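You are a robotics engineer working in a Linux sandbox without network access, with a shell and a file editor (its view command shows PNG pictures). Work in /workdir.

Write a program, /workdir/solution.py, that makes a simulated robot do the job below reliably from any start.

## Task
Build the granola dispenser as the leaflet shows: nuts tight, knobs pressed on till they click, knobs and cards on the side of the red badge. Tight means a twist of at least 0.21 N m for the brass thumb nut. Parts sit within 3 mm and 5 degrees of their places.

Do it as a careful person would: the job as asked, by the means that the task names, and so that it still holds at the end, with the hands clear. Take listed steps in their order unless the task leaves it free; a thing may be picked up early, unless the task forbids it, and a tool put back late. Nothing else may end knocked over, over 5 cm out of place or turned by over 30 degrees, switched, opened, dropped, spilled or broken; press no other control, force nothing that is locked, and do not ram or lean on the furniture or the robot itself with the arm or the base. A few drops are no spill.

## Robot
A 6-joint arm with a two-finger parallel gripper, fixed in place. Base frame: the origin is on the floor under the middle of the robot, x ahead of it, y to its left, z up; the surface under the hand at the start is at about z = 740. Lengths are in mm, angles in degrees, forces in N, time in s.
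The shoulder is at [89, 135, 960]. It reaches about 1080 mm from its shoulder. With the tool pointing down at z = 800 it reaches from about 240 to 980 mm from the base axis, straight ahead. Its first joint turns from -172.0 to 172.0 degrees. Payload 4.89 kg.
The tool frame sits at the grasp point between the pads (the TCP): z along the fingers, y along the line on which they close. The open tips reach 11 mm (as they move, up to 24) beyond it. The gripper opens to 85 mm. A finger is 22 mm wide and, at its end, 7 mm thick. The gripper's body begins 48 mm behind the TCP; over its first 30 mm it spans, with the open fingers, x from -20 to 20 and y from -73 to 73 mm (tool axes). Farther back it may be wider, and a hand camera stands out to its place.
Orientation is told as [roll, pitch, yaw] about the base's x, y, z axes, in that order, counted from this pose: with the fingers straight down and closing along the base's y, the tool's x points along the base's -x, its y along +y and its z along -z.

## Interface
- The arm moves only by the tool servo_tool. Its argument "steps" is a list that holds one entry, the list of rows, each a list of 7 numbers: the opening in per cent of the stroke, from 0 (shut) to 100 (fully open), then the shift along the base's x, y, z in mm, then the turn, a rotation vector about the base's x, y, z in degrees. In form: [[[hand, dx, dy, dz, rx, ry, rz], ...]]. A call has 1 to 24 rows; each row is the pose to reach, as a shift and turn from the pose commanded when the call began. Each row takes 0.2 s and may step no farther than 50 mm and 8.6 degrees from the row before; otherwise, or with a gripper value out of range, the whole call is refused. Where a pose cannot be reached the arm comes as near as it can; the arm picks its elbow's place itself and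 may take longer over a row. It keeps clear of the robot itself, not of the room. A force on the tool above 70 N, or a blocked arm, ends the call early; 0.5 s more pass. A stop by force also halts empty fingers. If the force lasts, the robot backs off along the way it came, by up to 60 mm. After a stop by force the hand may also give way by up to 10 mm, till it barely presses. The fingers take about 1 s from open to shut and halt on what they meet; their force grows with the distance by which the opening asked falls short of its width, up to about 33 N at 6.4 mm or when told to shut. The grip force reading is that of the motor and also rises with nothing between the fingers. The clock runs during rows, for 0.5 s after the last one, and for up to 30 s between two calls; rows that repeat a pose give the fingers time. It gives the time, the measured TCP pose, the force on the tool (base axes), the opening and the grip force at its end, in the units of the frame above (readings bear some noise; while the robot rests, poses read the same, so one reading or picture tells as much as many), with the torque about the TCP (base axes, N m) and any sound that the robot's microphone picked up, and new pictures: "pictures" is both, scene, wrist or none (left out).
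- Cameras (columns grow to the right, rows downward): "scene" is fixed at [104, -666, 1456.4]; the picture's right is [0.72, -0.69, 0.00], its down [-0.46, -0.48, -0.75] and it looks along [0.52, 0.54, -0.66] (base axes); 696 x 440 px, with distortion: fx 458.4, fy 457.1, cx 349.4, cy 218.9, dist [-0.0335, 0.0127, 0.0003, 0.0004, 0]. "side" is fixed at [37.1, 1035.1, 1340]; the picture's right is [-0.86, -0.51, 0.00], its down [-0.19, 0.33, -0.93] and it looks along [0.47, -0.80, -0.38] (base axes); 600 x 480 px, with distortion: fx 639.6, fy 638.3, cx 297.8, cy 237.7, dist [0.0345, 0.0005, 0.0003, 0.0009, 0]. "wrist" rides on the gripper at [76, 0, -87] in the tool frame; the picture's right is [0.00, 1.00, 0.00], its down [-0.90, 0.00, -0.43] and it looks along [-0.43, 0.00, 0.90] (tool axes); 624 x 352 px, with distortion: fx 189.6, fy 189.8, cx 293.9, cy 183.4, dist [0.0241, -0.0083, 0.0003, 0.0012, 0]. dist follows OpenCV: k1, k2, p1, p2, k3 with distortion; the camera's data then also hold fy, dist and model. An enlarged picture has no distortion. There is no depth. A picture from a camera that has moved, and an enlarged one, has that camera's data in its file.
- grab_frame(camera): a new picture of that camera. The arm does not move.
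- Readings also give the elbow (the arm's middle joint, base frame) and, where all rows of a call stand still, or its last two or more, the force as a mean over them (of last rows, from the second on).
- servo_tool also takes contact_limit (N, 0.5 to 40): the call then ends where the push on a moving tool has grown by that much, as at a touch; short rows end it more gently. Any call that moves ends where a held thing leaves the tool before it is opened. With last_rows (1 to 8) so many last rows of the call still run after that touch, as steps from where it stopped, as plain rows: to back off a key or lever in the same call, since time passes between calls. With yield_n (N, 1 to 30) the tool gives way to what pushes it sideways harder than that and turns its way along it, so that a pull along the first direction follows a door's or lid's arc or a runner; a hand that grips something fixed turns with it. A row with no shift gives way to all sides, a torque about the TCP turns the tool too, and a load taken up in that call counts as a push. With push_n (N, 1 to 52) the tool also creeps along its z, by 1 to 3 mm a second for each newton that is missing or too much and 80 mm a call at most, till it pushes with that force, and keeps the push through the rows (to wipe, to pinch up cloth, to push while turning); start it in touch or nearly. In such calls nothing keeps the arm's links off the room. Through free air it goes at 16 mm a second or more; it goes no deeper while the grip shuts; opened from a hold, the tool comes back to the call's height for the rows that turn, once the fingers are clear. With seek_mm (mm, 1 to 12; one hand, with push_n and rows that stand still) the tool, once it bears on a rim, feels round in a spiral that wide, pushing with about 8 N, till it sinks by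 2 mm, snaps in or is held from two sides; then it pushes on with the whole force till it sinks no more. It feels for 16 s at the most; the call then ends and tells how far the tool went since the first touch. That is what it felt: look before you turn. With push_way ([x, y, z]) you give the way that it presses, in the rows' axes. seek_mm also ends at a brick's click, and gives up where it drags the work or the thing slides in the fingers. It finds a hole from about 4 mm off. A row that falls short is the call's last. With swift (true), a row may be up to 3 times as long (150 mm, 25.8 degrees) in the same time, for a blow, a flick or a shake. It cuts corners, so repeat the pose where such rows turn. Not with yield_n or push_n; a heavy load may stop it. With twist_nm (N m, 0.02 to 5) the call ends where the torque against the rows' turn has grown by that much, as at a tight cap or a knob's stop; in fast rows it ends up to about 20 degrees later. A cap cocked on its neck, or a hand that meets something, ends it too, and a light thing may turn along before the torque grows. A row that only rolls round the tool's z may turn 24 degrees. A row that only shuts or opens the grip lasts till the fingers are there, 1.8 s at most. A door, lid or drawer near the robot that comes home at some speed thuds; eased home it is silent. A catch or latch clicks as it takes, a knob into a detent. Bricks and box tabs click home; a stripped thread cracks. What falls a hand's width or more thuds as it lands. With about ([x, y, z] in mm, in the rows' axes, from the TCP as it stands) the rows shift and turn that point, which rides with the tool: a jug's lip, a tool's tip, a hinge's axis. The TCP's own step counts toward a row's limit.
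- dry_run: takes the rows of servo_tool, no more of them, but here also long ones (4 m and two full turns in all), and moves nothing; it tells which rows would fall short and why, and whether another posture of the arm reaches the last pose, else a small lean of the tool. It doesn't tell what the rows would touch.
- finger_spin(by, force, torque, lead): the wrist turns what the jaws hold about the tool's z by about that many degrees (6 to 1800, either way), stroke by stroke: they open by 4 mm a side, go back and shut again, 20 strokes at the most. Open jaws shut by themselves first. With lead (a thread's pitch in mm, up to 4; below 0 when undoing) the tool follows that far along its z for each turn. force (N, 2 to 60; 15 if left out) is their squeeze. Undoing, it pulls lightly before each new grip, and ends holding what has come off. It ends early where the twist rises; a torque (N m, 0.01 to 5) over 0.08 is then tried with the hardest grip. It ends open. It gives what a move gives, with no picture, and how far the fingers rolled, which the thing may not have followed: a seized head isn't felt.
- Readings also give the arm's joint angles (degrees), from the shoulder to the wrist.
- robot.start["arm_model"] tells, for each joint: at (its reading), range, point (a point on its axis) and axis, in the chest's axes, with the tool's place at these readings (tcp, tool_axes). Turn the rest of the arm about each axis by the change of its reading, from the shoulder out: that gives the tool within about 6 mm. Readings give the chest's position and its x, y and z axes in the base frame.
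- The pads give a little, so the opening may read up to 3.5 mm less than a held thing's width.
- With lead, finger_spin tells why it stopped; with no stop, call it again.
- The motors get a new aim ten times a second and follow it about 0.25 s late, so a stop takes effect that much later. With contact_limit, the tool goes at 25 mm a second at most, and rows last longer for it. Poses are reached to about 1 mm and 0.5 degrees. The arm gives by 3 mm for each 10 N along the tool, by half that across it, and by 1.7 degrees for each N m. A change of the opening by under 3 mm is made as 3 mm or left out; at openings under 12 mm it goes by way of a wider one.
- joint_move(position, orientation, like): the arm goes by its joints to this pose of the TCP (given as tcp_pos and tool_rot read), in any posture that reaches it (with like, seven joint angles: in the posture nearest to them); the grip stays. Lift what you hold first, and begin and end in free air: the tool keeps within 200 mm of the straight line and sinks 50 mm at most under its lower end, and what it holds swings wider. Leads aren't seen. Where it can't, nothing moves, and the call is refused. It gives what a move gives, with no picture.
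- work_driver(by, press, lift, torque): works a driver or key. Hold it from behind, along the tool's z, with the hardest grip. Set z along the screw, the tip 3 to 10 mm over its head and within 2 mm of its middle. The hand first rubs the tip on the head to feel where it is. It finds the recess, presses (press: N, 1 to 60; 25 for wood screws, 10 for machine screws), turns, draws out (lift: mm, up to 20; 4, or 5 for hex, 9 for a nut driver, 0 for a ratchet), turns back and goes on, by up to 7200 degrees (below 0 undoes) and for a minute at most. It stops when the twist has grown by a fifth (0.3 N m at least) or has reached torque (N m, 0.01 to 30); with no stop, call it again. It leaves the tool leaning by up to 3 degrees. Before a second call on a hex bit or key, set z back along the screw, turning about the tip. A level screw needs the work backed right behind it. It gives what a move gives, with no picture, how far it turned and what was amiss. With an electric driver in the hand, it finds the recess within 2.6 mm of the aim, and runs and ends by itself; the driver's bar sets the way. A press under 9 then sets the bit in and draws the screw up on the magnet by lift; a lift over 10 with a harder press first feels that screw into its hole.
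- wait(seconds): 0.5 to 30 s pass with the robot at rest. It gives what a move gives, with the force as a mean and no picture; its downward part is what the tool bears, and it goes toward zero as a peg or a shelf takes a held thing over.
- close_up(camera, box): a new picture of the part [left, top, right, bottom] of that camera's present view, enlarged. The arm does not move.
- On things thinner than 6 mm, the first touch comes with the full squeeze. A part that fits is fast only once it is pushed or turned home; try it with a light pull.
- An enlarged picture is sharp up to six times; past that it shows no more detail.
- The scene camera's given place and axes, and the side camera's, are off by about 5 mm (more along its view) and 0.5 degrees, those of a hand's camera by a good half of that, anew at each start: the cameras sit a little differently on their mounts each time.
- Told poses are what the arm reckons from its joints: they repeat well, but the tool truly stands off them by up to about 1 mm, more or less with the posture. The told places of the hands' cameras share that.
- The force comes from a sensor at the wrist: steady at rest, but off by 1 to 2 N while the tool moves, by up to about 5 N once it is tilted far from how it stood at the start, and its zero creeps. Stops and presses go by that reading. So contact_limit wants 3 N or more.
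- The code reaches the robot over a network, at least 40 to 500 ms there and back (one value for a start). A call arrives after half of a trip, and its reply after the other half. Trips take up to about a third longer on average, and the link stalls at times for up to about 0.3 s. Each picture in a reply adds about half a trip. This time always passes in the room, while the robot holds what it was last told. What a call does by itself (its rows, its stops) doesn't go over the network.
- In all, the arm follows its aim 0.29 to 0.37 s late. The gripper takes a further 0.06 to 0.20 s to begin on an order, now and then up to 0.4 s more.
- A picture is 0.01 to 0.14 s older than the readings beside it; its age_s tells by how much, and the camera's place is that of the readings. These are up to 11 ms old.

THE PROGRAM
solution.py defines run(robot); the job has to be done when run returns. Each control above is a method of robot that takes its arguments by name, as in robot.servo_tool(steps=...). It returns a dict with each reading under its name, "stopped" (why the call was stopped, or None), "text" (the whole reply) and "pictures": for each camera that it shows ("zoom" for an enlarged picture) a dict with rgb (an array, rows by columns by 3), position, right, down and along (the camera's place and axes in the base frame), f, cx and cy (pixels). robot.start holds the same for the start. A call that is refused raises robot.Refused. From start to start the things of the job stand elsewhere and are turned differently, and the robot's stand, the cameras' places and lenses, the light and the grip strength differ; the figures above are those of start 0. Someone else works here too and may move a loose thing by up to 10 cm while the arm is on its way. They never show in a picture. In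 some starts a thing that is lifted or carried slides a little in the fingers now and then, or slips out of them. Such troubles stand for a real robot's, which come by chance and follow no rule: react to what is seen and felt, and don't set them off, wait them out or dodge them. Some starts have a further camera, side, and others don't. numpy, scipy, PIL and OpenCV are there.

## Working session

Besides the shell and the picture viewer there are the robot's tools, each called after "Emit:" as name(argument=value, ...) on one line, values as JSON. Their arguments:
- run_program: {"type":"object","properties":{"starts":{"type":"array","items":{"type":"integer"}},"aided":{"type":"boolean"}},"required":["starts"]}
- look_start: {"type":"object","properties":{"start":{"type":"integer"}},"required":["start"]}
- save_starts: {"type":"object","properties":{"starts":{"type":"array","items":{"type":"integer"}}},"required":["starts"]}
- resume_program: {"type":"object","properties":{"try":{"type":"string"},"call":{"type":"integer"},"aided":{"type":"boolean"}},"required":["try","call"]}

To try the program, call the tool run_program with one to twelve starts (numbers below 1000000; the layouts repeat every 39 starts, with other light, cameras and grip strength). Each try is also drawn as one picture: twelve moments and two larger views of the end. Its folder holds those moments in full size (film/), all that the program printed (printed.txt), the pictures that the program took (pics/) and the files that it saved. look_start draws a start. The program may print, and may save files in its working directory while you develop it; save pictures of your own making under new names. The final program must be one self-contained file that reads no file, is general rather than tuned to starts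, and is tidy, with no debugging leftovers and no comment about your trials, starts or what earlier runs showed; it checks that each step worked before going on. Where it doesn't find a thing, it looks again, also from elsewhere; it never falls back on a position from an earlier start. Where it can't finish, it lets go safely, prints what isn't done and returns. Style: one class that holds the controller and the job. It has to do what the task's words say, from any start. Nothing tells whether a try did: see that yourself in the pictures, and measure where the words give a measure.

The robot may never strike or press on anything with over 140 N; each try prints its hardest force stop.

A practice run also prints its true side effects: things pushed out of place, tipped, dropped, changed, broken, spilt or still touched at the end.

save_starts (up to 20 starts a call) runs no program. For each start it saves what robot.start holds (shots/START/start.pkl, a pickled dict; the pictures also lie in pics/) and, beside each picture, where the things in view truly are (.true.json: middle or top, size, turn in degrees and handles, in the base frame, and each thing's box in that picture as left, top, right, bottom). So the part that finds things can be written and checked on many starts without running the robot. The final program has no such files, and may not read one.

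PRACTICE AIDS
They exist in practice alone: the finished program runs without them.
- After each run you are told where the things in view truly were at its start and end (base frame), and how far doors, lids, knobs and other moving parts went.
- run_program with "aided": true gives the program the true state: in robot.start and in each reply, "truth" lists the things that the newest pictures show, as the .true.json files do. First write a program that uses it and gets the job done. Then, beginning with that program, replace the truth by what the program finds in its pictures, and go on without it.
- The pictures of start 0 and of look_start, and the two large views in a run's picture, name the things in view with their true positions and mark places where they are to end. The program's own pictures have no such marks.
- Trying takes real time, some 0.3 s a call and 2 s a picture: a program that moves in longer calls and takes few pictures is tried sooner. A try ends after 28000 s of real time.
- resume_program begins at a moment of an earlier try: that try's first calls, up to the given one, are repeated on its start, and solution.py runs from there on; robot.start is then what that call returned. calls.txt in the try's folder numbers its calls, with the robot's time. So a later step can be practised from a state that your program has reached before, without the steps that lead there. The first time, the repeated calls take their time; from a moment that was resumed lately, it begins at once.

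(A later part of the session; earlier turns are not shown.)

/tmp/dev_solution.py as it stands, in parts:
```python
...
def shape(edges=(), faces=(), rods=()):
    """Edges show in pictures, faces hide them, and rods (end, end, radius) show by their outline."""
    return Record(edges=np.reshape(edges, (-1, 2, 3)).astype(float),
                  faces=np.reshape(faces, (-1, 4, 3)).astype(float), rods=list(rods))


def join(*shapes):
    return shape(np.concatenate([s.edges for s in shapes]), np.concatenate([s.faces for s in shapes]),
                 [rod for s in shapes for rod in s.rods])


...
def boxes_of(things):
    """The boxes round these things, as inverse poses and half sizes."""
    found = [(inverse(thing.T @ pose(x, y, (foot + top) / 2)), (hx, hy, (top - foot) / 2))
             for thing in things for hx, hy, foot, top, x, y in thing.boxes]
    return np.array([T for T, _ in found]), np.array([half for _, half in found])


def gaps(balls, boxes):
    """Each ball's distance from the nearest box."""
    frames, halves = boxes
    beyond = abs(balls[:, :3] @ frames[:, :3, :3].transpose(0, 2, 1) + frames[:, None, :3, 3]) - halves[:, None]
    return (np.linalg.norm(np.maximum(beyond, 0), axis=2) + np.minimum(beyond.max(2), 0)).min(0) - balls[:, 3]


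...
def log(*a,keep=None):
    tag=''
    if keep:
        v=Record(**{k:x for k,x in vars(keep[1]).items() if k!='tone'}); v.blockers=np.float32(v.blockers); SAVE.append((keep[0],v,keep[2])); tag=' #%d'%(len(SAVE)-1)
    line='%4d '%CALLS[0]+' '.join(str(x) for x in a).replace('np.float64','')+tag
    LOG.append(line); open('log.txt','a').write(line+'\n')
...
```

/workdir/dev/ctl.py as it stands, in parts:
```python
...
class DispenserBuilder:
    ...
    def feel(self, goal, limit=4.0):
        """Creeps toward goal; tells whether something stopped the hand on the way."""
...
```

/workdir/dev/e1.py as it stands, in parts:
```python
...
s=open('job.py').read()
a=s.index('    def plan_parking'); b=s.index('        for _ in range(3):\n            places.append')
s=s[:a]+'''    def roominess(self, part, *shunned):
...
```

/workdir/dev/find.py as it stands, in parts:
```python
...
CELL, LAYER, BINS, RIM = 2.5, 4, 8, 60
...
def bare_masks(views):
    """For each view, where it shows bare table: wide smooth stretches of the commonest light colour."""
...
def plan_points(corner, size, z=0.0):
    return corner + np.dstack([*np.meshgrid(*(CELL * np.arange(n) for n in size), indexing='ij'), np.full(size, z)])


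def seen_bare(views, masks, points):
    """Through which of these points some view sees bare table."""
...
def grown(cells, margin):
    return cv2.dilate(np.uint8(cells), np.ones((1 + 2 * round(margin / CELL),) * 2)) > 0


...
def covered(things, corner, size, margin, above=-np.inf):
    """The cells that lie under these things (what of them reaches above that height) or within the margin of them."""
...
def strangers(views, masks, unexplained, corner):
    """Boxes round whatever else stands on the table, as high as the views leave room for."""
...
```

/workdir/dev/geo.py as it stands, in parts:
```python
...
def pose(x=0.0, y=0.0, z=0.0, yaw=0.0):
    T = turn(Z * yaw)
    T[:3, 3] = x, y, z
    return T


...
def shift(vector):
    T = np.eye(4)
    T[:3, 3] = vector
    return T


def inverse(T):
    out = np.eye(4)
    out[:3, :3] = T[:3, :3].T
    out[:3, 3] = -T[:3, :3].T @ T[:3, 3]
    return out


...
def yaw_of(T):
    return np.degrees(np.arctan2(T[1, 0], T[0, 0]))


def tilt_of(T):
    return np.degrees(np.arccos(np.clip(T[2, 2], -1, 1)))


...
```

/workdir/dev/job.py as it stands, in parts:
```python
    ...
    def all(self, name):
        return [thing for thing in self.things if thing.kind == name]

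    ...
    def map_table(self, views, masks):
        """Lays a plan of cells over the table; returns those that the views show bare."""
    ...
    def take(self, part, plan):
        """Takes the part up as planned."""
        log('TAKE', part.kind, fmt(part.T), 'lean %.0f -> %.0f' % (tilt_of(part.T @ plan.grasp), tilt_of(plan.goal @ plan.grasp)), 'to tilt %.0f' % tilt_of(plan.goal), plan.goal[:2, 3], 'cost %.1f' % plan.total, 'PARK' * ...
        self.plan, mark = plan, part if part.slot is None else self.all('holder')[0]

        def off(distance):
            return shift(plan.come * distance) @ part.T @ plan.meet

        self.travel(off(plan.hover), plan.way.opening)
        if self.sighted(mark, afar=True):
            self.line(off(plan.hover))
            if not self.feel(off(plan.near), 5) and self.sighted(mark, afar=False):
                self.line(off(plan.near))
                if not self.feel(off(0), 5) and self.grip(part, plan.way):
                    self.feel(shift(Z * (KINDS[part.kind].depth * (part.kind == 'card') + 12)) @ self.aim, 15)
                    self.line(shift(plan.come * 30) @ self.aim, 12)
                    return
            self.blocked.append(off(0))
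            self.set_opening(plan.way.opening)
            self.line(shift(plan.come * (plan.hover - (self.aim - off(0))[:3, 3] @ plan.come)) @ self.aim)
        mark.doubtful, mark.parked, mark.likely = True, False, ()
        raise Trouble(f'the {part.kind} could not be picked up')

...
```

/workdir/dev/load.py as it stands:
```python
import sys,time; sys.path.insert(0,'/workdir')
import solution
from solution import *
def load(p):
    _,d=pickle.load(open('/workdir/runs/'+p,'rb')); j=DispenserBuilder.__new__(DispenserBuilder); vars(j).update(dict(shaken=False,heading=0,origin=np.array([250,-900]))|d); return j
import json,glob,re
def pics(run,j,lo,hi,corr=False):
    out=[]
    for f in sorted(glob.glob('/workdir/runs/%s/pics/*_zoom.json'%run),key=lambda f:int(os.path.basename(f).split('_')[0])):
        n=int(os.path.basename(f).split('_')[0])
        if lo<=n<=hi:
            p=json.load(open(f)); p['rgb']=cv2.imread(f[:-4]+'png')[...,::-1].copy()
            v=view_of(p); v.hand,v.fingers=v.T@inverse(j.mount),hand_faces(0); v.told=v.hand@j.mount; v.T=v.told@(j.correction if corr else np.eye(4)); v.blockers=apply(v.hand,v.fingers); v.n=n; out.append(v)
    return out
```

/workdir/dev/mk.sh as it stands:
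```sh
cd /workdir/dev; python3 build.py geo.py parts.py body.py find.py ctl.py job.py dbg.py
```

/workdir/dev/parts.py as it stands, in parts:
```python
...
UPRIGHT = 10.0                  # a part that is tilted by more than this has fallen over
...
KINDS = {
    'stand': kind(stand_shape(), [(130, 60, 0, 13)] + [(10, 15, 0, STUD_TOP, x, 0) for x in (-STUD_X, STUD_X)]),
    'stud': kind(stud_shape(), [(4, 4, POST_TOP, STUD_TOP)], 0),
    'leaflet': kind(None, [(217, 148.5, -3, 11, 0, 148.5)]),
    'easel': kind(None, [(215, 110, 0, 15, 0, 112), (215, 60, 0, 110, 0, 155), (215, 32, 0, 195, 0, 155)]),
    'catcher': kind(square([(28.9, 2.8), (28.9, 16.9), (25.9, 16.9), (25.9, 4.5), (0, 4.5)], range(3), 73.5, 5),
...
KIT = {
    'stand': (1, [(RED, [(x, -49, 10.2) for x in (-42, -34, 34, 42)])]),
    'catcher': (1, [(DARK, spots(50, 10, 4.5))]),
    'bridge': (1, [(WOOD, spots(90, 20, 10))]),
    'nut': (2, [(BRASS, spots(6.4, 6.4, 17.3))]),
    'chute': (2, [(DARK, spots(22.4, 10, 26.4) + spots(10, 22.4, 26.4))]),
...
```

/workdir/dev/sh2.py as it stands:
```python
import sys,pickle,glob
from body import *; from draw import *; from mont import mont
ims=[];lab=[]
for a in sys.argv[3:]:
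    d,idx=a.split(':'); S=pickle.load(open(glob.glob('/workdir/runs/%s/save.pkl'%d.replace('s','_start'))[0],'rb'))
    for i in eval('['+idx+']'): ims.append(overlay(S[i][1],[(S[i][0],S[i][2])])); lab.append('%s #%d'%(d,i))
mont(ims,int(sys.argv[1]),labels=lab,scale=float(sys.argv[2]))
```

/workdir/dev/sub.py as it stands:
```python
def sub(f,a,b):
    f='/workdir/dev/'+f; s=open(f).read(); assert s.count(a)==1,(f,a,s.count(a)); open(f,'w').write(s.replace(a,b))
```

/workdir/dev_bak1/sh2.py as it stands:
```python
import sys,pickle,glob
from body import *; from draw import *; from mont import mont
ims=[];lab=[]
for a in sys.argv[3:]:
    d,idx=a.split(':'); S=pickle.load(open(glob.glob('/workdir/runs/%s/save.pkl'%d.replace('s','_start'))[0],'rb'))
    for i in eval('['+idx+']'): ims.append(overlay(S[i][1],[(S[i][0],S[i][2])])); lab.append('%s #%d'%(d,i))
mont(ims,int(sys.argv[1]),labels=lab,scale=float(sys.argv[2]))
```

```bash
cd /workdir/dev && sed -n 1,72p job.py; grep -n "^def " find.py; sed -n '/^def strangers/,/^def /p' find.py; sed -n '/^def table_/,/^def s/p' find.py | head -70
```

```text
    # ------------------------------------------------------------ finding the kit

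    @property
    def corner(self):
        return np.array([*self.origin, self.table])

    def all(self, name):
        return [thing for thing in self.things if thing.kind == name]

    def sweep(self, aside=0.0):
        """Pictures of the table, row by row, toward where the fixed camera looks or so many degrees aside of that."""
        yaw = self.heading + aside
        rows = [[(x, y, self.table) for y in (range(600, -601, -300), range(-450, 451, 300))[row % 2]]
                for row, x in enumerate(range(340, 1000, 160))]
        return self.scan([(point, 450, yaw) for point in apply(pose(yaw=yaw), sum(rows, []))])

    def map_table(self, views, masks):
        """Lays a plan of cells over the table; returns those that the views show bare."""
        cells = plan_points(np.array([*self.arm.root[:2] - RANGE, self.table]), (int(2 * RANGE / CELL),) * 2)
        bare = seen_bare(views, masks, cells) & (np.linalg.norm(cells - self.arm.root, axis=2) < RANGE)
        top = table_top(bare)
        j, i, wide, long = cv2.boundingRect(np.uint8(grown(top, 40)))
        self.origin, self.top = cells[i, j, :2], top[i:i + long, j:j + wide]
        return bare[i:i + long, j:j + wide]

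    def survey(self, views):
        """Finds the table, the kit's parts, the leaflet and whatever else stands about; returns the parts that it misses."""
        for view in views:
            view.T = view.told @ self.correction
            discount(view, [], self.all('leaflet'))
        masks = bare_masks(views)
        bare = self.map_table(views, masks)
        found = detect(views, {name: count for name, (count, _) in KIT.items()}, self.corner, grown(self.top, 15))
        missing = [name for name, (count, _) in KIT.items() for _ in range(count - sum(t.kind == name for t in found))]
        log('found', [(t.kind, *t.T[:2, 3].round(), round(yaw_of(t.T)), round(t.merit, 2)) for t in found], missing)  # dev
        if 'stand' in missing:
            return missing
        stand = next(thing for thing in found if thing.kind == 'stand')
        found += find_leaflet(bare | ~self.top | covered(found, self.corner, self.top.shape, 4), self.corner, stand.T[:3, 3])
        found += strangers(views, masks, self.top & ~bare & ~covered(found, self.corner, self.top.shape, 18), self.corner)
        found += [thing_of(name, stand.T, doubtful=True) for name in missing]
        self.things = found + [thing_of('card', stand.T, slot=slot, side=side, colour=colour)
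                               for slot, side, colour in zip(SLOTS, (-1, 1), (ORANGE, TEAL))]
        self.sort_cards()
        return missing

    def calibrate(self):
        """Learns how the camera truly sits on the hand, and the table's height, by seeing the bridge from all sides."""
        bridge, = self.all('bridge')
        sights = [(0, 0, 380), (0, 30, 270), (0, -25, 270), (90, 0, 270), (170, 0, 270), (0, 0, 250), (-90, 0, 270)]
        views = self.scan([(bridge.T[:3, 3], height, yaw, tilt) for yaw, tilt, height in sights], points_of(bridge))
        if len(views) < 5:
            return False
        T, correction = calibration(bridge.shape, bridge.T, views)
        log('calibration', fmt(T), fmt(correction), np.array([fit(bridge.shape, T, [view], 1.0)[1] for view in views]))  # dev
        if min(fit(bridge.shape, T, [view], 1.0)[1] for view in views) < SURE:
            return False
        self.correction, self.table = correction, T[2, 3]
        return True

    def prepare(self):
        """Surveys the table, roughly to calibrate the camera and then exactly; looks farther aside for what is missing."""
        views, calibrated = [], False
        for aside in (0, -25, 25, 0):
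            views = (views if calibrated else []) + self.sweep(aside)
            calibrated = calibrated or not {'stand', 'bridge'} & {*self.survey(views)} and self.calibrate()
            if calibrated and not self.survey(views):
                break
        if not calibrated:
            raise Impasse('the stand and the bridge are not both to be found')
        self.built['stand', 0], = self.all('stand')

9:def slopes(view):
19:def edge_rays(view):
32:def rays_of(view, pixels):
36:def landing(view, rays, height):
41:def edge_layer(views, rays, height, corner, size):
66:def edge_volume(views, corner, size, height):
75:def template(s):
84:def candidates(s, period, volume, corner, allowed, count):
103:def tint_of(rgb):
108:def bare_masks(views):
122:def showing(views, point, count=4):
128:def tints_at(points, views):
139:def colour_share(colour, points, views):
144:def pocket_merit(T, views):
151:def facing(name, T, views):
160:def examine(name, T, views):
170:def overlap(one, other):
175:def detect(views, wanted, corner, allowed):
191:def on_leaflet(view, T):
199:def discount(view, known, leaflets):
212:def colour_on(thing, T, views):
219:def lying(thing, views, corner, allowed, floor, hunches=()):
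238:def print_amount(T, views):
246:def right_way_up(name, T, views, floor):
260:def plan_points(corner, size, z=0.0):
264:def seen_bare(views, masks, points):
273:def table_top(bare):
280:def grown(cells, margin):
284:def find_leaflet(free, corner, near):
301:def covered(things, corner, size, margin, above=-np.inf):
312:def strangers(views, masks, unexplained, corner):
def strangers(views, masks, unexplained, corner):
    """Boxes round whatever else stands on the table, as high as the views leave room for."""
    _, label, stats, _ = cv2.connectedComponentsWithStats(cv2.morphologyEx(np.uint8(unexplained), cv2.MORPH_OPEN, np.ones((9, 9))))
    found = []
    for index in range(1, len(stats)):
        points = corner + CELL * np.pad(np.argwhere(label == index), ((0, 0), (0, 1)))
        columns = points[::1 + len(points) // 400] + np.arange(10, 290, 20)[:, None, None] * Z
        heights = 10 + 20 * np.cumprod(~seen_bare(views, masks, columns), axis=0).sum(0)
        (x, y), size, yaw = cv2.minAreaRect(np.float32(points[:, :2]))
        found.append(thing_of('stranger', pose(x, y, corner[2], yaw), boxes=[(size[0] / 2, size[1] / 2, 0, np.percentile(heights, 75), 0, 0)]))
    return found
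def table_top(bare):
    """The cells within the outline of the widest bare stretch."""
    _, label, stats, _ = cv2.connectedComponentsWithStats(np.uint8(bare))
    widest = label == 1 + np.argmax(stats[1:, cv2.CC_STAT_AREA])
    return cv2.fillConvexPoly(np.zeros(bare.shape, np.uint8), cv2.convexHull(cv2.findNonZero(np.uint8(widest))), 1) > 0


def grown(cells, margin):
    return cv2.dilate(np.uint8(cells), np.ones((1 + 2 * round(margin / CELL),) * 2)) > 0


def find_leaflet(free, corner, near):
    """The leaflet on its easel, which faces this point, told by its foot: taken cells with free ones before and beside them."""
    offsets = plan_points(np.array([-250, -250, 0]), (201, 201))[::2, ::2]
    cells, found = plan_points(corner, free.shape)[::2, ::2], []
    for yaw in range(360):
        x, y = apply(pose(yaw=-yaw), offsets).transpose(2, 0, 1)[:2]
        under, before = (abs(x) < 208) & (abs(y - 24) < 20), (abs(x) < 208) & (abs(y + 6) < 10)
        beside = (abs(abs(x) - 226) < 14) & (abs(y - 24) < 20)
        kernel = before / before.sum() + beside / beside.sum() / 2 - 1.5 * under / under.sum()
        allowed = (np.linalg.norm(cells - near, axis=2) < 450) & ((cells - near) @ pose(yaw=yaw)[:3, 1] > 0)
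        score = cv2.filter2D(np.float32(free[::2, ::2]), -1, kernel, borderType=cv2.BORDER_REPLICATE) * allowed
        found.append((score.max(), pose(*cells.reshape(-1, 3)[score.argmax()], yaw)))
    score, T = max(found, key=lambda item: item[0])
    log('leaflet', round(score, 2), fmt(T))  # dev
    return [thing_of('easel', T), thing_of('leaflet', T @ pose(0, 12, 4) @ turn(X * 60))] if score > 0.6 else []


def covered(things, corner, size, margin, above=-np.inf):
    """The cells that lie under these things (what of them reaches above that height) or within the margin of them."""
    cover = np.zeros(size, np.uint8)
    for thing in things:
        for hx, hy, foot, top, x, y in thing.boxes:
            box = apply(thing.T, list(itertools.product((x - hx, x + hx), (y - hy, y + hy), (foot, top))))
            if box[:, 2].max() > above:
                cv2.fillConvexPoly(cover, cv2.convexHull(np.int32(np.rint((box - corner) / CELL))[:, 1::-1].copy()), 1)
    return grown(cover, margin)


def strangers(views, masks, unexplained, corner):
```

```bash
cd /workdir/dev && sed -n 103,121p find.py; sed -n 260,272p find.py; cat > t39.py <<'EOF'
from load import *
import pickle
j=load('055_start251/ck_nut1.pkl')
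img=np.zeros(j.top.shape+(3,),np.uint8); img[j.top]=120
img[covered([t for t in j.things if t.kind!='stranger'],j.corner,j.top.shape,0)]=(0,200,0)
img[covered(j.all('stranger'),j.corner,j.top.shape,0),2]=255
cv2.imwrite('/tmp/a.png',img[::-1,::-1])
print(j.corner,j.top.shape,CELL)
EOF
python3 t39.py; ls ../runs/055_start251/pics | head -60 | tr '\n' ' '; grep -n "def checkpoint" -A14 dbg.py; grep -n "save.pkl" -B3 -A6 dbg.py | head -40
```

```text
def tint_of(rgb):
    """Colours as logarithms: brightness, red over green and green over blue."""
    return np.log(np.asarray(rgb, np.float32) + 8) @ np.array([[1 / 3, 1, 0], [1 / 3, -1, 1], [1 / 3, 0, -1]], np.float32)


def bare_masks(views):
    """For each view, where it shows bare table: wide smooth stretches of the commonest light colour."""
    tints = [tint_of(cv2.blur(view.rgb, (5, 5))) for view in views]
    some = np.vstack([tint[::8, ::8].reshape(-1, 3) for tint in tints])
    table = np.median(some[some[:, 0] >= np.percentile(some[:, 0], 55)], axis=0)
    masks = []
    for view, tint in zip(views, tints):
        slope, _, floor = slopes(view)
        plain = (slope < floor) & ((abs(tint - table)[..., 1:].max(2) < 0.1) | (view.rgb.max(2) > 250))
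        _, label, stats, _ = cv2.connectedComponentsWithStats(cv2.erode(np.uint8(plain), np.ones((3, 3))), connectivity=4)
        masks.append(cv2.dilate(np.uint8((label > 0) & (stats[label, cv2.CC_STAT_AREA] > 5000)), np.ones((5, 5))))
    return masks


def plan_points(corner, size, z=0.0):
    return corner + np.dstack([*np.meshgrid(*(CELL * np.arange(n) for n in size), indexing='ij'), np.full(size, z)])


def seen_bare(views, masks, points):
    """Through which of these points some view sees bare table."""
    bare = np.zeros(points.shape[:-1], bool)
    for view, mask in zip(views, masks):
        pixels = project(view, points)
        bare |= inside(view, pixels) & (sample(mask, pixels) > 0)
    return bare


[ 129.9 -700.   740.1] (323, 659) 2.5
000_scene.json 000_scene.png 000_side.json 000_side.png 000_wrist.json 000_wrist.png 004_zoom.json 004_zoom.png 007_zoom.json 007_zoom.png 009_zoom.json 009_zoom.png 012_zoom.json 012_zoom.png 014_zoom.json 014_zoom.png 017_zoom.json 017_zoom.png 019_zoom.json 019_zoom.png 022_zoom.json 022_zoom.png 024_zoom.json 024_zoom.png 027_zoom.json 027_zoom.png 029_zoom.json 029_zoom.png 032_zoom.json 032_zoom.png 034_zoom.json 034_zoom.png 037_zoom.json 037_zoom.png 039_zoom.json 039_zoom.png 042_zoom.json 042_zoom.png 044_zoom.json 044_zoom.png 047_zoom.json 047_zoom.png 049_zoom.json 049_zoom.png 052_zoom.json 052_zoom.png 054_zoom.json 054_zoom.png 057_zoom.json 057_zoom.png 059_zoom.json 059_zoom.png 062_zoom.json 062_zoom.png 064_zoom.json 064_zoom.png 067_zoom.json 067_zoom.png 069_zoom.json 069_zoom.png 12:def checkpoint(j,name,side,say=1):
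13-    d={k:v for k,v in vars(j).items() if k not in('robot','prepare')}; d['reply']={k:v for k,v in j.reply.items() if k!='pictures'}
14-    pickle.dump((CALLS[0],d),open('ck_%s%d.pkl'%(name,side),'wb')); say and log('checkpoint',name,side)
15-class Counting:
16-    def __init__(s,r): s.r=r; s.start=r.start; s.Refused=r.Refused
17-    def __getattr__(s,n):
18-        f=getattr(s.r,n)
19-        def g(**k):
20-            CALLS[0]+=1; r=f(**k)
21-            if 'tcp_pos' in r: open('trace.txt','a').write('%d %s %s %s -> %s %s F%s M%s w%.1f %s %s\n'%(CALLS[0],n,{a:b for a,b in k.items() if a not in('steps','pictures')},('%dx'%len(k['steps'][0])+str(np.array(k['steps'][0][-1]))) if 'steps' in k else '',r['tcp_pos'],r['tool_rot'],r['ft_force'],r['moment'],r['width'],(r['stopped'] or '')[:200],heard(r)))
22-            return r
23-        return g
24-def run(robot):
25-    robot=Counting(robot); j=None
26-    try:
41-            else: j.run()
42-    except Exception: log(traceback.format_exc()); print(traceback.format_exc().strip().split('\n')[-1][:200])
43-    finally:
44:        pickle.dump(SAVE,open('save.pkl','wb'))
45-if os.path.exists('/workdir/dev/DROP'):
46-    import random
47-    _travel,_glide=DispenserBuilder.travel,DispenserBuilder.glide
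48-    DROP=eval(open('/workdir/dev/DROP').read())
49-    def travel(s,goal,opening=None):
50-        p=s.held; s.dropping=False
```

View /tmp/a.png

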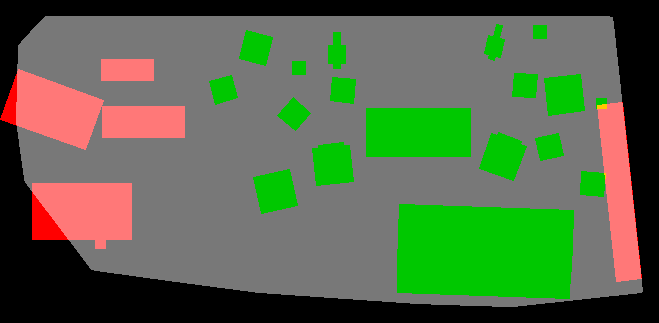

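```bash
cd /workdir/dev && cat load.py | head -30; grep -ln "survey" *.py | tr '\n' ' '; cat t35.py | head -30
```

```text
import sys,time; sys.path.insert(0,'/workdir')
import solution
from solution import *
def load(p):
    _,d=pickle.load(open('/workdir/runs/'+p,'rb')); j=DispenserBuilder.__new__(DispenserBuilder); vars(j).update(dict(shaken=False,heading=0,origin=np.array([250,-900]))|d); return j
import json,glob,re
def pics(run,j,lo,hi,corr=False):
    out=[]
    for f in sorted(glob.glob('/workdir/runs/%s/pics/*_zoom.json'%run),key=lambda f:int(os.path.basename(f).split('_')[0])):
        n=int(os.path.basename(f).split('_')[0])
        if lo<=n<=hi:
            p=json.load(open(f)); p['rgb']=cv2.imread(f[:-4]+'png')[...,::-1].copy()
            v=view_of(p); v.hand,v.fingers=v.T@inverse(j.mount),hand_faces(0); v.told=v.hand@j.mount; v.T=v.told@(j.correction if corr else np.eye(4)); v.blockers=apply(v.hand,v.fingers); v.n=n; out.append(v)
    return out
col.py ft.py ft2.py ft3.py ft4.py job.py leaf.py leaf2.py sv.py t12.py t2.py t34.py t35.py t36.py from load import *
solution.log=lambda *a,**k:0
run='045_start62'; j=load(run+'/ck_catcher0.pkl'); print(int(open('/workdir/runs/'+run+'/log.txt').read().split()[0])//2,[t.T[:2,3].round() for t in j.all('nut')])
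V=pics(run,j,0,120)[:23]; j.survey(V); print([(t.T[:2,3].round(),round(t.merit,2)) for t in j.all('nut')])
```

```bash
cd /workdir/dev && cat > t39.py <<'EOF'
from load import *
solution.log=lambda *a,**k:0
run='055_start251'; j=load(run+'/ck_catcher0.pkl')
n=int(open('/workdir/runs/'+run+'/log.txt').read().split()[0])//2
V=pics(run,j,0,130,True)[:n]; print(n,len(V))
masks=bare_masks(V)
cells=plan_points(j.corner-(50,100,0),(360,730))
cnt=sum(np.int32(seen_bare([v],[m],cells)) for v,m in zip(V,masks))
img=np.uint8(np.where(cnt>0,100+np.minimum(cnt,5)*30,0))[::-1,::-1]
sp=[(k,int(seen_bare([v],[m],cells)[:,:70].sum())) for k,(v,m) in enumerate(zip(V,masks))]; sp=[s for s in sp if s[1]]; print(sp)
k=max(sp,key=lambda s:s[1])[0]
im=V[k].rgb.copy(); im[masks[k]>0,2]=0
im=cv2.resize(im,(int(360*im.shape[1]/im.shape[0]),360))
cv2.imwrite('/tmp/a.png',np.hstack([np.dstack([img]*3),im[...,::-1]]))
EOF
python3 t39.py
```

```text
23 23
[(3, 130)]
```

View /tmp/a.png

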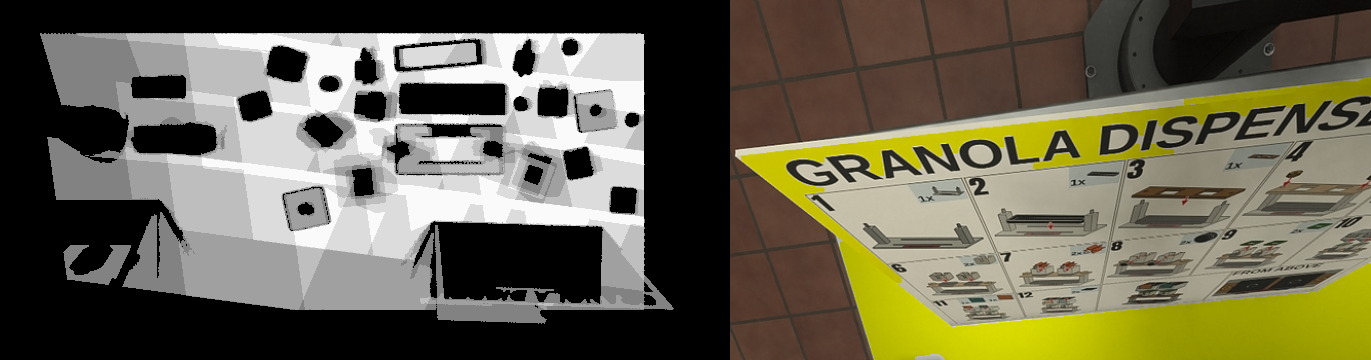

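```bash
cd /workdir/dev && cat > t40.py <<'EOF'
from load import *
from multiprocessing import Pool
solution.log=lambda *a,**k:0
def one(d):
    run=os.path.basename(d); j=load(run+'/ck_catcher0.pkl')
    n=int(open(d+'/log.txt').read().split()[0])//2
    V=pics(run,j,0,130,True)[:n]
    masks=bare_masks(V); old=j.all('stranger'); found=[t for t in j.things if t.kind!='stranger']
    area=j.top.sum()
    bare=j.map_table(V,masks)
    new=strangers(V,masks,~grown(~j.top,25)&~bare&~covered(found,j.corner,j.top.shape,18),j.corner)
    kit=np.array([[*t.T[:3,3]+Z*10,0] for t in found if t.kind in KIT])
    g=lambda S: round(gaps(kit,boxes_of(S)).min()) if S else -1
    ins=all(grown(j.top,0)[tuple(((p[:2]-j.origin)/CELL).astype(int))] for p in kit)
    return '%s %d/%d gap %d/%d area %.2f %s'%(run[-3:],len(old),len(new),g(old),g(new),j.top.sum()/area,'' if ins else 'OUT')
if __name__=='__main__':
    with Pool(4) as p: print('; '.join(p.map(one,sorted(glob.glob('/workdir/runs/05[345]_*')))))
EOF
cat > e5.py <<'EOF'
from sub import sub
sub('find.py','''    """The cells within the outline of the widest bare stretch."""''','''    """The cells within the outline of the widest bare stretch, without the thin spurs that white paper adds to it."""''')
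sub('find.py','''    widest = label == 1 + np.argmax(stats[1:, cv2.CC_STAT_AREA])
    return cv2.fillConvexPoly(np.zeros(bare.shape, np.uint8), cv2.convexHull(cv2.findNonZero(np.uint8(widest))), 1) > 0''','''    widest = cv2.morphologyEx(np.uint8(label == 1 + np.argmax(stats[1:, cv2.CC_STAT_AREA])), cv2.MORPH_OPEN, np.ones((11, 11)))
    return cv2.fillConvexPoly(np.zeros(bare.shape, np.uint8), cv2.convexHull(cv2.findNonZero(widest)), 1) > 0''')
sub('job.py','''self.top & ~bare & ~covered(found, self.corner, self.top.shape, 18), self.corner)''','''~(grown(~self.top, 25) | bare | covered(found, self.corner, self.top.shape, 18)), self.corner)''')
EOF
python3 e5.py && sh mk.sh && timeout 550 python3 t40.py
```

```text
215 5/6 gap 87/87 area 0.99 ; 221 4/3 gap 63/63 area 1.00 ; 222 4/3 gap 70/119 area 1.00 ; 223 5/4 gap 79/79 area 1.00 ; 224 6/4 gap 71/71 area 0.97 ; 225 3/3 gap 106/106 area 0.98 ; 226 4/5 gap 104/104 area 0.99 ; 227 2/2 gap 38/41 area 0.99 ; 228 4/4 gap 69/69 area 0.99 ; 229 10/3 gap 62/122 area 0.96 ; 230 3/4 gap 67/67 area 0.99 ; 231 5/4 gap 51/146 area 0.97 ; 232 3/2 gap 163/156 area 1.00 ; 233 3/3 gap 131/133 area 0.99 ; 234 5/3 gap 194/194 area 1.00 ; 235 4/2 gap 54/128 area 0.97 ; 236 2/3 gap 116/121 area 0.99 ; 237 3/3 gap 143/143 area 1.00 ; 238 3/3 gap 46/47 area 0.98 ; 239 5/4 gap 70/70 area 0.95 ; 240 3/3 gap 120/120 area 0.99 OUT; 241 3/3 gap 181/181 area 1.00 ; 242 3/4 gap 69/69 area 0.96 ; 243 3/3 gap 67/67 area 1.00 ; 244 2/3 gap 182/193 area 0.99 ; 245 4/4 gap 139/139 area 1.00 ; 246 4/4 gap 167/166 area 0.99 ; 247 4/3 gap 126/124 area 0.99 ; 248 6/5 gap 137/137 area 1.00 ; 249 4/3 gap 78/78 area 1.00 ; 250 3/2 gap 49/49 area 0.97 ; 251 6/5 gap 3/106 area 0.97 
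```

```bash
cd /workdir/runs/055_start250 && sed -n 316,346p log.txt | cut -c1-130; grep "^4[89][0-9] " trace.txt | cut -c1-230 | sed -n 3,9p; grep -n "'seal'" /workdir/dev/parts.py
```

```text
 480    measure seal moved [ 0.57 -0.74  0.  ] r[ 0.   -0.   -0.14] 0.83 #194
 483    measure seal moved [0.18 0.66 0.  ] r[-0.   -0.   -0.05] 0.78 #195
 486    stop stopped in row 1: the held thing left the tool; the commanded pose is now the measured one [-0.3  0.7  0.3]
 487    stop stopped in row 5: the held thing left the tool; the commanded pose is now the measured one [-0.7  0.1  0.1]
 487    grip 51.5 2.0 [-0.7  0.1  0.1]
 488    measure seal moved [ 0.11 -0.2   0.  ] r[ 0.    0.   -0.43] 0.7 #196
 488    grasp off plan [ 0.25  0.39 -0.33] r[-0.17  0.09  0.43]
 488    in hand [-0.31 -0.02  0.64] r[ 0.   -0.91  0.05] 0.88 #197
 492    in hand [-0.   -0.02  0.  ] r[-0.  -0.  -0.1] 0.85 #198
 492    in hand [ 0.1  -0.01 -0.26] r[ 0.   -0.2  -0.09] 0.86 #199
 495    in hand [ 0. -0.  0.] r[-0.    0.   -0.03] 0.88 #200
 495    in hand [ 0.01 -0.   -0.04] r[ 0.   -0.14 -0.03] 0.88 #201
 497    stop touch [-0.4 -0.4  0.8]
 497    short [0.42 0.16 6.32] [ 0.01 -0.2   1.3 ]
 500    stop touch [-0.5 -0.4  0.5]
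 500    short [ 1.04 -0.62  6.12] [-0.1 -0.1  1.5]
 503    stop touch [-0.7 -0.6  0.6]
 503    short [0.6  1.07 6.32] [-0.41  0.39  1.5 ]
 506    stop touch [-0.5  0.4  0.9]
 506    short [-0.09  0.65  6.12] [-0.21  0.49  0.9 ]
 509    stop touch [-0.3  0.1  1. ]
 509    short [-0.78  0.18  6.02] [0.29 0.31 1.  ]
 512    stop touch [ 0.2 -0.4  1. ]
 512    short [-0.54 -0.95  6.43] [1.   0.13 0.7 ]
 515    stop touch [-0.1 -0.7  0.9]
 515    short [ 0.56 -0.82  6.63] [ 0.51 -0.29  0.9 ]
 519    in hand [ 0.   -0.06  0.  ] r[ 0.    0.   -0.12] 0.54 #202
 519    in hand [-0.33 -0.01  1.11] r[ 0.   -1.37  0.03] 0.82 #203
 522    in hand [ 0.   -0.03  0.  ] r[-0.    0.   -0.01] 0.87 #204
 522    in hand [ 0.02 -0.03 -0.05] r[0.   0.03 0.  ] 0.87 #205
 524    stop touch [-0.8  0.   0.6]
484 servo_tool {} 2x[84.71  0.2   0.66 -0.02 -0.01  0.   -0.05] -> [897.2, -104.6, 960.2] [0.3, 6.2, -1.4] F[-0.1, -0.2, 0.4] M[-0.02, -0.02, -0.02] w72.0  []
485 servo_tool {'contact_limit': 5} 10x[ 84.71   0.02   0.03 -20.08  -0.04   0.    -0.  ] -> [897.5, -104.5, 940.8] [0.3, 6.2, -1.4] F[-0.3, -0.1, 0.5] M[-0.02, -0.05, -0.01] w72.0  []
486 servo_tool {} 1x[60.  0.  0.  0.  0.  0.  0.] -> [897.7, -104.4, 940.0] [0.0, 6.4, -1.4] F[-0.3, 0.7, 0.3] M[-0.1, -0.06, -0.02] w52.5 stopped in row 1: the held thing left the tool; the commanded pose is now the measured one 
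487 servo_tool {} 5x[60.  0.  0.  0.  0.  0.  0.] -> [897.6, -104.3, 940.0] [0.0, 6.3, -1.4] F[-0.7, 0.1, 0.1] M[-0.05, -0.1, -0.01] w51.5 stopped in row 5: the held thing left the tool; the commanded pose is now the measured one 
489 servo_tool {'contact_limit': 15} 6x[60.  0.  0. 12. -0. -0. -0.] -> [897.9, -104.2, 951.9] [0.0, 6.3, -1.4] F[-0.3, -0.1, -0.8] M[-0.02, -0.06, -0.03] w51.5  []
490 servo_tool {} 6x[60.  0.  0. 30.  0.  0.  0.] -> [898.0, -104.2, 981.4] [0.0, 6.3, -1.4] F[-0.2, 0.0, -0.9] M[-0.04, -0.05, -0.03] w51.5  []
491 servo_tool {} 4x[60.   -2.58  1.35 -8.87 -0.3  -6.21  0.41] -> [894.8, -102.9, 972.4] [-0.1, 0.0, -1.0] F[-0.4, -0.6, -0.8] M[0.05, -0.06, -0.02] w51.5  []
141:    'seal': kind(square([(24.2, 0), (24.2, 6.3), (29, 6.3), (29, 15.2), (21.8, 15.2), (20.6, 13.9), (20.6, 0), (24.2, 0)], (0, 2, 3, 5, 6)),
186:    'seal': (2, [(GREEN, spots(25.4, 12, 15.2) + spots(12, 25.4, 15.2))]),
201:        ('seal', 'housing', 0, pose(z=54.7)),
202:        ('hopper', 'seal', 0, pose(z=1.8)),
```

```bash
cd /workdir/dev && cat > t41.py <<'EOF'
from load import *
solution.log=lambda *a,**k:0
run='054_start240'; d='/workdir/runs/'+run; j=load(run+'/ck_catcher0.pkl')
n=int(open(d+'/log.txt').read().split()[0])//2
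V=pics(run,j,0,130,True)[:n]
def out():
    D=cv2.distanceTransform(np.uint8(~j.top),cv2.DIST_L2,3)*CELL
    return [(t.kind,t.T[:2,3].round(),D[tuple(((t.T[:2,3]-j.origin)/CELL).astype(int))]) for t in j.things if t.kind in KIT and D[tuple(((t.T[:2,3]-j.origin)/CELL).astype(int))]]
print(out()); j.map_table(V,bare_masks(V)); print(out())
EOF
python3 t41.py; python3 sh2.py 3 0.7 055s250:180,187,189,193,195,198
```

```text
[]
[('nut', array([499., 286.]), np.float32(2.3875))]
```

View /tmp/a.png

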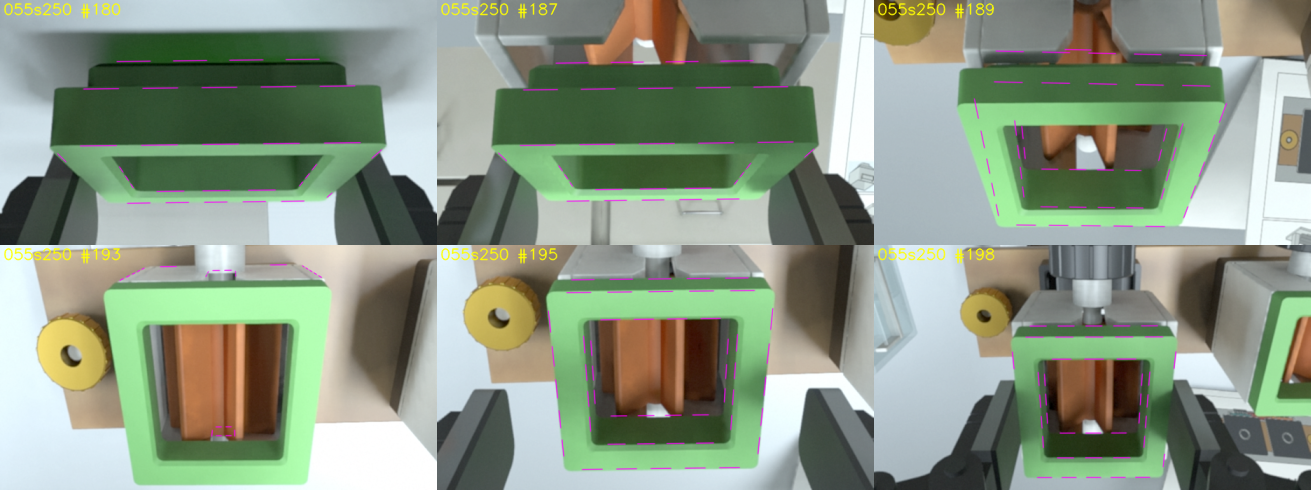

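```bash
cd /workdir/dev && grep -n "measure housing" ../runs/055_start250/log.txt | cut -c1-100 | sed -n 9,16p; sed -n 346,378p ../runs/055_start250/log.txt | grep short | cut -c1-60 | tr '\n' ';'; sed -n 128,146p parts.py | cut -c1-200; python3 sh2.py 3 0.7 055s250:176,198,200,202,$(grep "measure housing" ../runs/055_start250/log.txt | sed -n '/^ *5[89]/p' | head -1 | sed 's/.*#//'),206
```

```text
166: 263    measure housing moved [-0.72 -0.24  0.  ] r[ 0.    0.   -0.07] 0.58 #100
186: 292    measure housing moved [-0.58  0.71  0.  ] r[0.  0.  0.1] 0.61 #114
260: 383    measure housing moved [-0.19  0.01  0.  ] r[ 0.   0.  -0.5] 0.53 #166
277: 412    measure housing moved [ 1.03 -0.23  0.  ] r[ 0.    0.   -0.99] 0.55 #176
314: 478    measure housing moved [-0.08 -0.61  0.  ] r[0.   0.   0.23] 0.63 #193
391: 591    measure housing moved [-1.89  1.9   0.  ] r[0.   0.   0.18] 0.37 #220
462: 705    measure housing moved [-2.52  0.93  0.  ] r[0.   0.   1.15] 0.37 #243
533: 819    measure housing moved [-2.    1.11  0.  ] r[0.   0.   0.29] 0.35 #266
 524    short [-0.22  0.21  7.65] [-0.21  0.39  0.4 ]; 527    short [2.38 0.38 8.15] [0.69 0.52 0.7 ]; 530    short [0.94 2.04 7.65] [-0.3  -0.01  0.4 ]; 533    short [-1.16  1.79  7.55] [ 0.1 -0.2  0.7]; 536    short [-2.04  0.2   7.24] [-0.29 -0.21  0.2 ]; 539    short [-0.83 -2.37  7.24] [ 0.01 -0.2   0.4 ]; 542    short [ 1.09 -2.41  8.04] [0.3  0.01 1.4 ]; 551    short [-0.21 -0.21  7.8 ] [0.19 0.3  0.1 ]; 554    short [ 1.79 -0.2   8.3 ] [-0.1  0.2  0.6]; 557    short [0.78 1.29 7.9 ] [-0.3  -0.11  1.1 ]; 560    short [-0.82  1.45  7.7 ] [-0.01  0.3   0.2 ]; 563    short [-1.98 -0.48  7.6 ] [ 0.3  -0.19  1.  ]; 566    short [-0.95 -1.51  7.9 ] [-0.11  0.3   0.6 ]; 569    short [ 0.34 -1.73  8.3 ] [-0.1 -0.1  0.7];    'nut':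 kind(lathe([(4.2, 0), (6, 0), (6, 5.7), (13.85, 5.7), (13.85, 17.3), (4.2, 17.3), (4.2, 0)], range(6), (1, 3), 16),
                [(13, 13, 0, 17.5)], 0, grip(28, 6, 42, ROUND), 2.4, pinch(28, Z * 11.5, 40, ROUND)),
    'chute': kind(square([(16.8, 0), (23.7, 11.5), (23.7, 22.4), (29, 22.4), (29, 36.3), (25.9, 36.3), (24.9, 35.1),
                          (24.9, 26.4), (19.9, 26.4), (19.9, 11.5), (15.2, 0)], (0, 1, 3, 4, 5, 6, 7, 8, 10), ribs=(0, 1, 3)),
                  [(29, 29, 0, 36.3)], 90, grip(58, 24.5, 72, FOUR), 22.4,
                  pinch(58, Z * 29.4, 72, FOUR) + wall_pinches(4, 33, 22, 27, FOUR, (0, -7, 7), 12)),
    'housing': kind(housing_shape(), [(28.7, 28.7, 0, 61)], 180, grip(57.4, 42, 72, TWO) + grip(57.4, 38, 72, (90, 270)), 7.1,
                    pinch(57.4, Z * 42, 72, FOUR) + pinch(57.4, Z * 24, 72, FOUR)
                    + wall_pinches(3.7, 57, 22, 26.8, (90, 270), (0, -7, 7), 12) + wall_pinches(3.7, 57, 22, 26.8, TWO, (-13, 13), 14)),
    'wheel': kind(wheel_shape(), [(21, 22.5, 0, 38.4), (8, 44, 11, 27.5, 0, -11)], 360,
                  grip(16, 10, 30, (90, 270), y=-45.5), 50, pinch(16, (0, -39, AXLE_HEIGHT), 30, (90, 270)) + pinch(44.4, Z * 38, 54, TWO, cost=6)),
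    'knob': kind(lathe([(4.2, 12), (4.2, 0), (17, 0), (17, 18.2), (15, 20.3), (0, 20.3)], (1, 2, 3, 4), (2,), 16),
                 [(16, 16, 0, 20.3)], 0, grip(34.5, 2, 48, ROUND), KNOB_DEPTH, pinch(34.5, Z * 9.5, 46, ROUND)),
    'seal': kind(square([(24.2, 0), (24.2, 6.3), (29, 6.3), (29, 15.2), (21.8, 15.2), (20.6, 13.9), (20.6, 0), (24.2, 0)], (0, 2, 3, 5, 6)),
                 [(29, 29, 0, 15.2)], 90, grip(58, 7.5, 72, FOUR), 6.3,
                 pinch(58, Z * 10.7, 70, FOUR) + wall_pinches(8, 10, 24, 25, FOUR, (0, -7, 7), 10)),
    'hopper': kind(hopper_shape(), [(46, 46, 25, 104), (24, 24, 0, 25), (31, 4, 73, 98, 0, -50)], 360,
                   wall_grips(3, 80, 26, 44.5, (0, 90, 270)), 13.4,
                   wall_pinches(3, 92, 24, 44.5, (0, 90, 270), (0, -22, 22)) + pinch(39.4, Z * 6, 54, FOUR, 10)),
```

View /tmp/a.png

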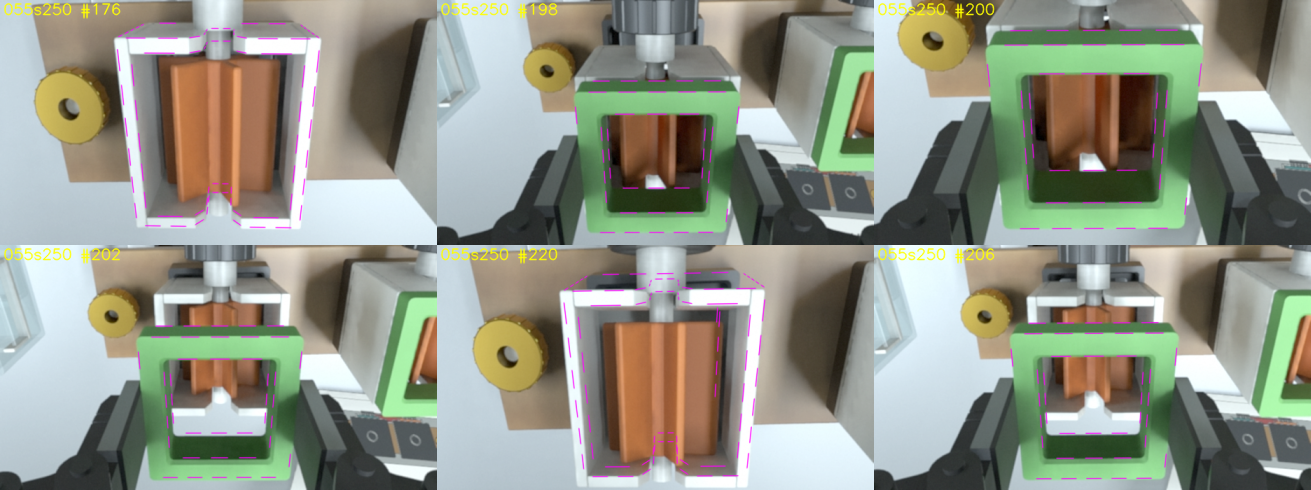

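```bash
cd /workdir/dev && cat > t42.py <<'EOF'
import glob,re,collections
S=collections.defaultdict(list)
for f in sorted(glob.glob('/workdir/runs/0[45]*/log.txt')):
    if int(f.split('/')[3][:3])<44: continue
    cur=None
    for l in list(open(f))+['0 checkpoint']:
        if 'TAKE' in l or 'checkpoint' in l or 'TROUBLE' in l:
            if cur and cur['z']:
                cur['tr']='TROUBLE' in l and l.split('TROUBLE')[1].strip(); S[cur['k'],cur['lean']].append(cur)
            m=re.search(r'TAKE (\w+).*lean (\d+) -> (\d+)',l)
            cur=m and dict(k=m[1],lean=min(int(m[3])//14,3),z=[],run=f.split('/')[3])
        elif cur and ' short [' in l:
            cur['z'].append(float(l.split('[')[1].split(']')[0].split()[2]))
for (k,lean),L in sorted(S.items()):
    if k in('knob','card','nut'): continue
    print(k,lean*14,len(L),'probed',sum(len(c['z'])>1 for c in L),'trouble',[(c['run'][:3]+c['run'][9:],c['tr'][-12:]) for c in L if c['tr'] and c['run']!='055_start250'][:4])
for lean in range(4):
    for c in S['seal',lean]:
        if len(c['z'])>1 and c['run']!='055_start250': print(lean,c['run'],c['z'][:9])
EOF
python3 t42.py
```

```text
bridge 0 79 probed 13 trouble []
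catcher 0 79 probed 0 trouble []
chute 0 136 probed 2 trouble []
chute 14 14 probed 0 trouble []
chute 28 1 probed 0 trouble []
chute 42 2 probed 0 trouble []
hopper 0 117 probed 1 trouble []
hopper 14 14 probed 1 trouble []
hopper 28 2 probed 0 trouble []
housing 0 139 probed 5 trouble [('04425', 'es not go in'), ('04425', 'es not go in'), ('04425', 'es not go in'), ('04425', 'es not go in')]
housing 14 13 probed 0 trouble []
housing 28 4 probed 0 trouble []
lid 0 90 probed 2 trouble [('053222', 'es not go in'), ('053222', 'es not go in')]
lid 14 33 probed 1 trouble []
lid 28 11 probed 1 trouble []
lid 42 2 probed 0 trouble []
seal 0 137 probed 17 trouble [('04930', 'in its place'), ('055245', 'es not go in')]
seal 14 14 probed 2 trouble [('04422', 'in its place')]
seal 42 3 probed 2 trouble []
wheel 0 145 probed 1 trouble [('04425', 'es not go in'), ('052214', 'in its place')]
wheel 14 1 probed 0 trouble []
0 044_start28 [3.2, 0.3]
0 044_start28 [2.6, 2.9, 1.9, -0.3]
0 049_start30 [3.5, 3.2, 1.01]
0 049_start30 [3.41, 3.2, 1.9, 1.2]
0 055_start245 [2.1, 2.1, 2.2, 2.1, 2.2, 2.3, 2.3, 2.2, 2.1]
0 055_start245 [1.9, 2.1, 2.1, 1.8]
1 044_start22 [2.82, 1.32]
1 049_start36 [4.12, 1.22]
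3 049_start32 [3.3, 1.6]
```

```bash
cd /workdir/dev && grep -n "^UPRIGHT" *.py | head -2; grep -n -A6 "^def turn\|^def tilt_of\|^def rotvec_of" geo.py | head -30; cat > e5.py <<'EOF'
from sub import sub
sub('job.py','''                    self.feel(shift(Z * (KINDS[part.kind].depth * (part.kind == 'card') + 12)) @ self.aim, 15)
''','''                    if 2 < tilt_of(part.T) < UPRIGHT:       # lifted askew, it would jam in its seat and take that along
                        self.feel(pose(*part.T[:3, 3] + Z, yaw_of(part.T)) @ inverse(part.T) @ self.aim, 15)
                    self.feel(shift(Z * (KINDS[part.kind].depth * (part.kind == 'card') + 12)) @ self.aim, 15)
''')
EOF
python3 e5.py && sh mk.sh && echo 055_start250/ck_tr448.pkl > RESUME; sed -n 24,44p dbg.py
```

```text
e4.py:213:UPRIGHT = 10.0                  # a part that is tilted by more than this has fallen over
parts.py:11:UPRIGHT = 10.0                  # a part that is tilted by more than this has fallen over
20:def turn(rotvec, about=(0.0, 0.0, 0.0)):
21-    T = np.eye(4)
22-    T[:3, :3] = Rotation.from_rotvec(np.radians(rotvec)).as_matrix()
23-    T[:3, 3] = about - T[:3, :3] @ about
24-    return T
25-
26-
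--
44:def rotvec_of(T):
45-    return np.degrees(Rotation.from_matrix(T[:3, :3]).as_rotvec())
46-
47-
48-def yaw_of(T):
49-    return np.degrees(np.arctan2(T[1, 0], T[0, 0]))
50-
--
52:def tilt_of(T):
53-    return np.degrees(np.arccos(np.clip(T[2, 2], -1, 1)))
54-
55-
56-def apart(A, B):
57-    """How far two poses lie apart on the plan."""
58-    return np.linalg.norm((A - B)[:2, 3])
def run(robot):
    robot=Counting(robot); j=None
    try:
        if os.path.exists('/workdir/dev/RESUME'):
            CALLS[0],d=pickle.load(open('/workdir/runs/'+open('/workdir/dev/RESUME').read().strip(),'rb'))
            j=DispenserBuilder.__new__(DispenserBuilder); vars(j).update(d); j.robot=robot
            for t in j.things+list(j.built.values()):
                old=vars(t); vars(t).update(vars(thing_of(t.kind,t.T))|old)
                if old.get('home'): t.built=True
                if t.kind in KIT and not t.built and t.kind!='holder' or t.kind in('card','lid'): t.shape=KINDS[t.kind].shape
            for t,side,c in zip(j.all('card'),(-1,1),(ORANGE,TEAL)): t.side,t.colour=side,c
            for k,v in dict(blocked=[],shaken=False,heading=0,origin=np.array([250,-900])).items(): vars(j).setdefault(k,v)
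            if os.path.exists('/workdir/dev/EXP.py'): exec(open('/workdir/dev/EXP.py').read(),globals()|dict(j=j))
            else: j.prepare=lambda:0; j.run()
        else:
            j=DispenserBuilder(robot)
            if os.path.exists('/workdir/dev/EXP.py'): exec(open('/workdir/dev/EXP.py').read(),globals()|dict(j=j))
            else: j.run()
    except Exception: log(traceback.format_exc()); print(traceback.format_exc().strip().split('\n')[-1][:200])
    finally:
        pickle.dump(SAVE,open('save.pkl','wb'))
```

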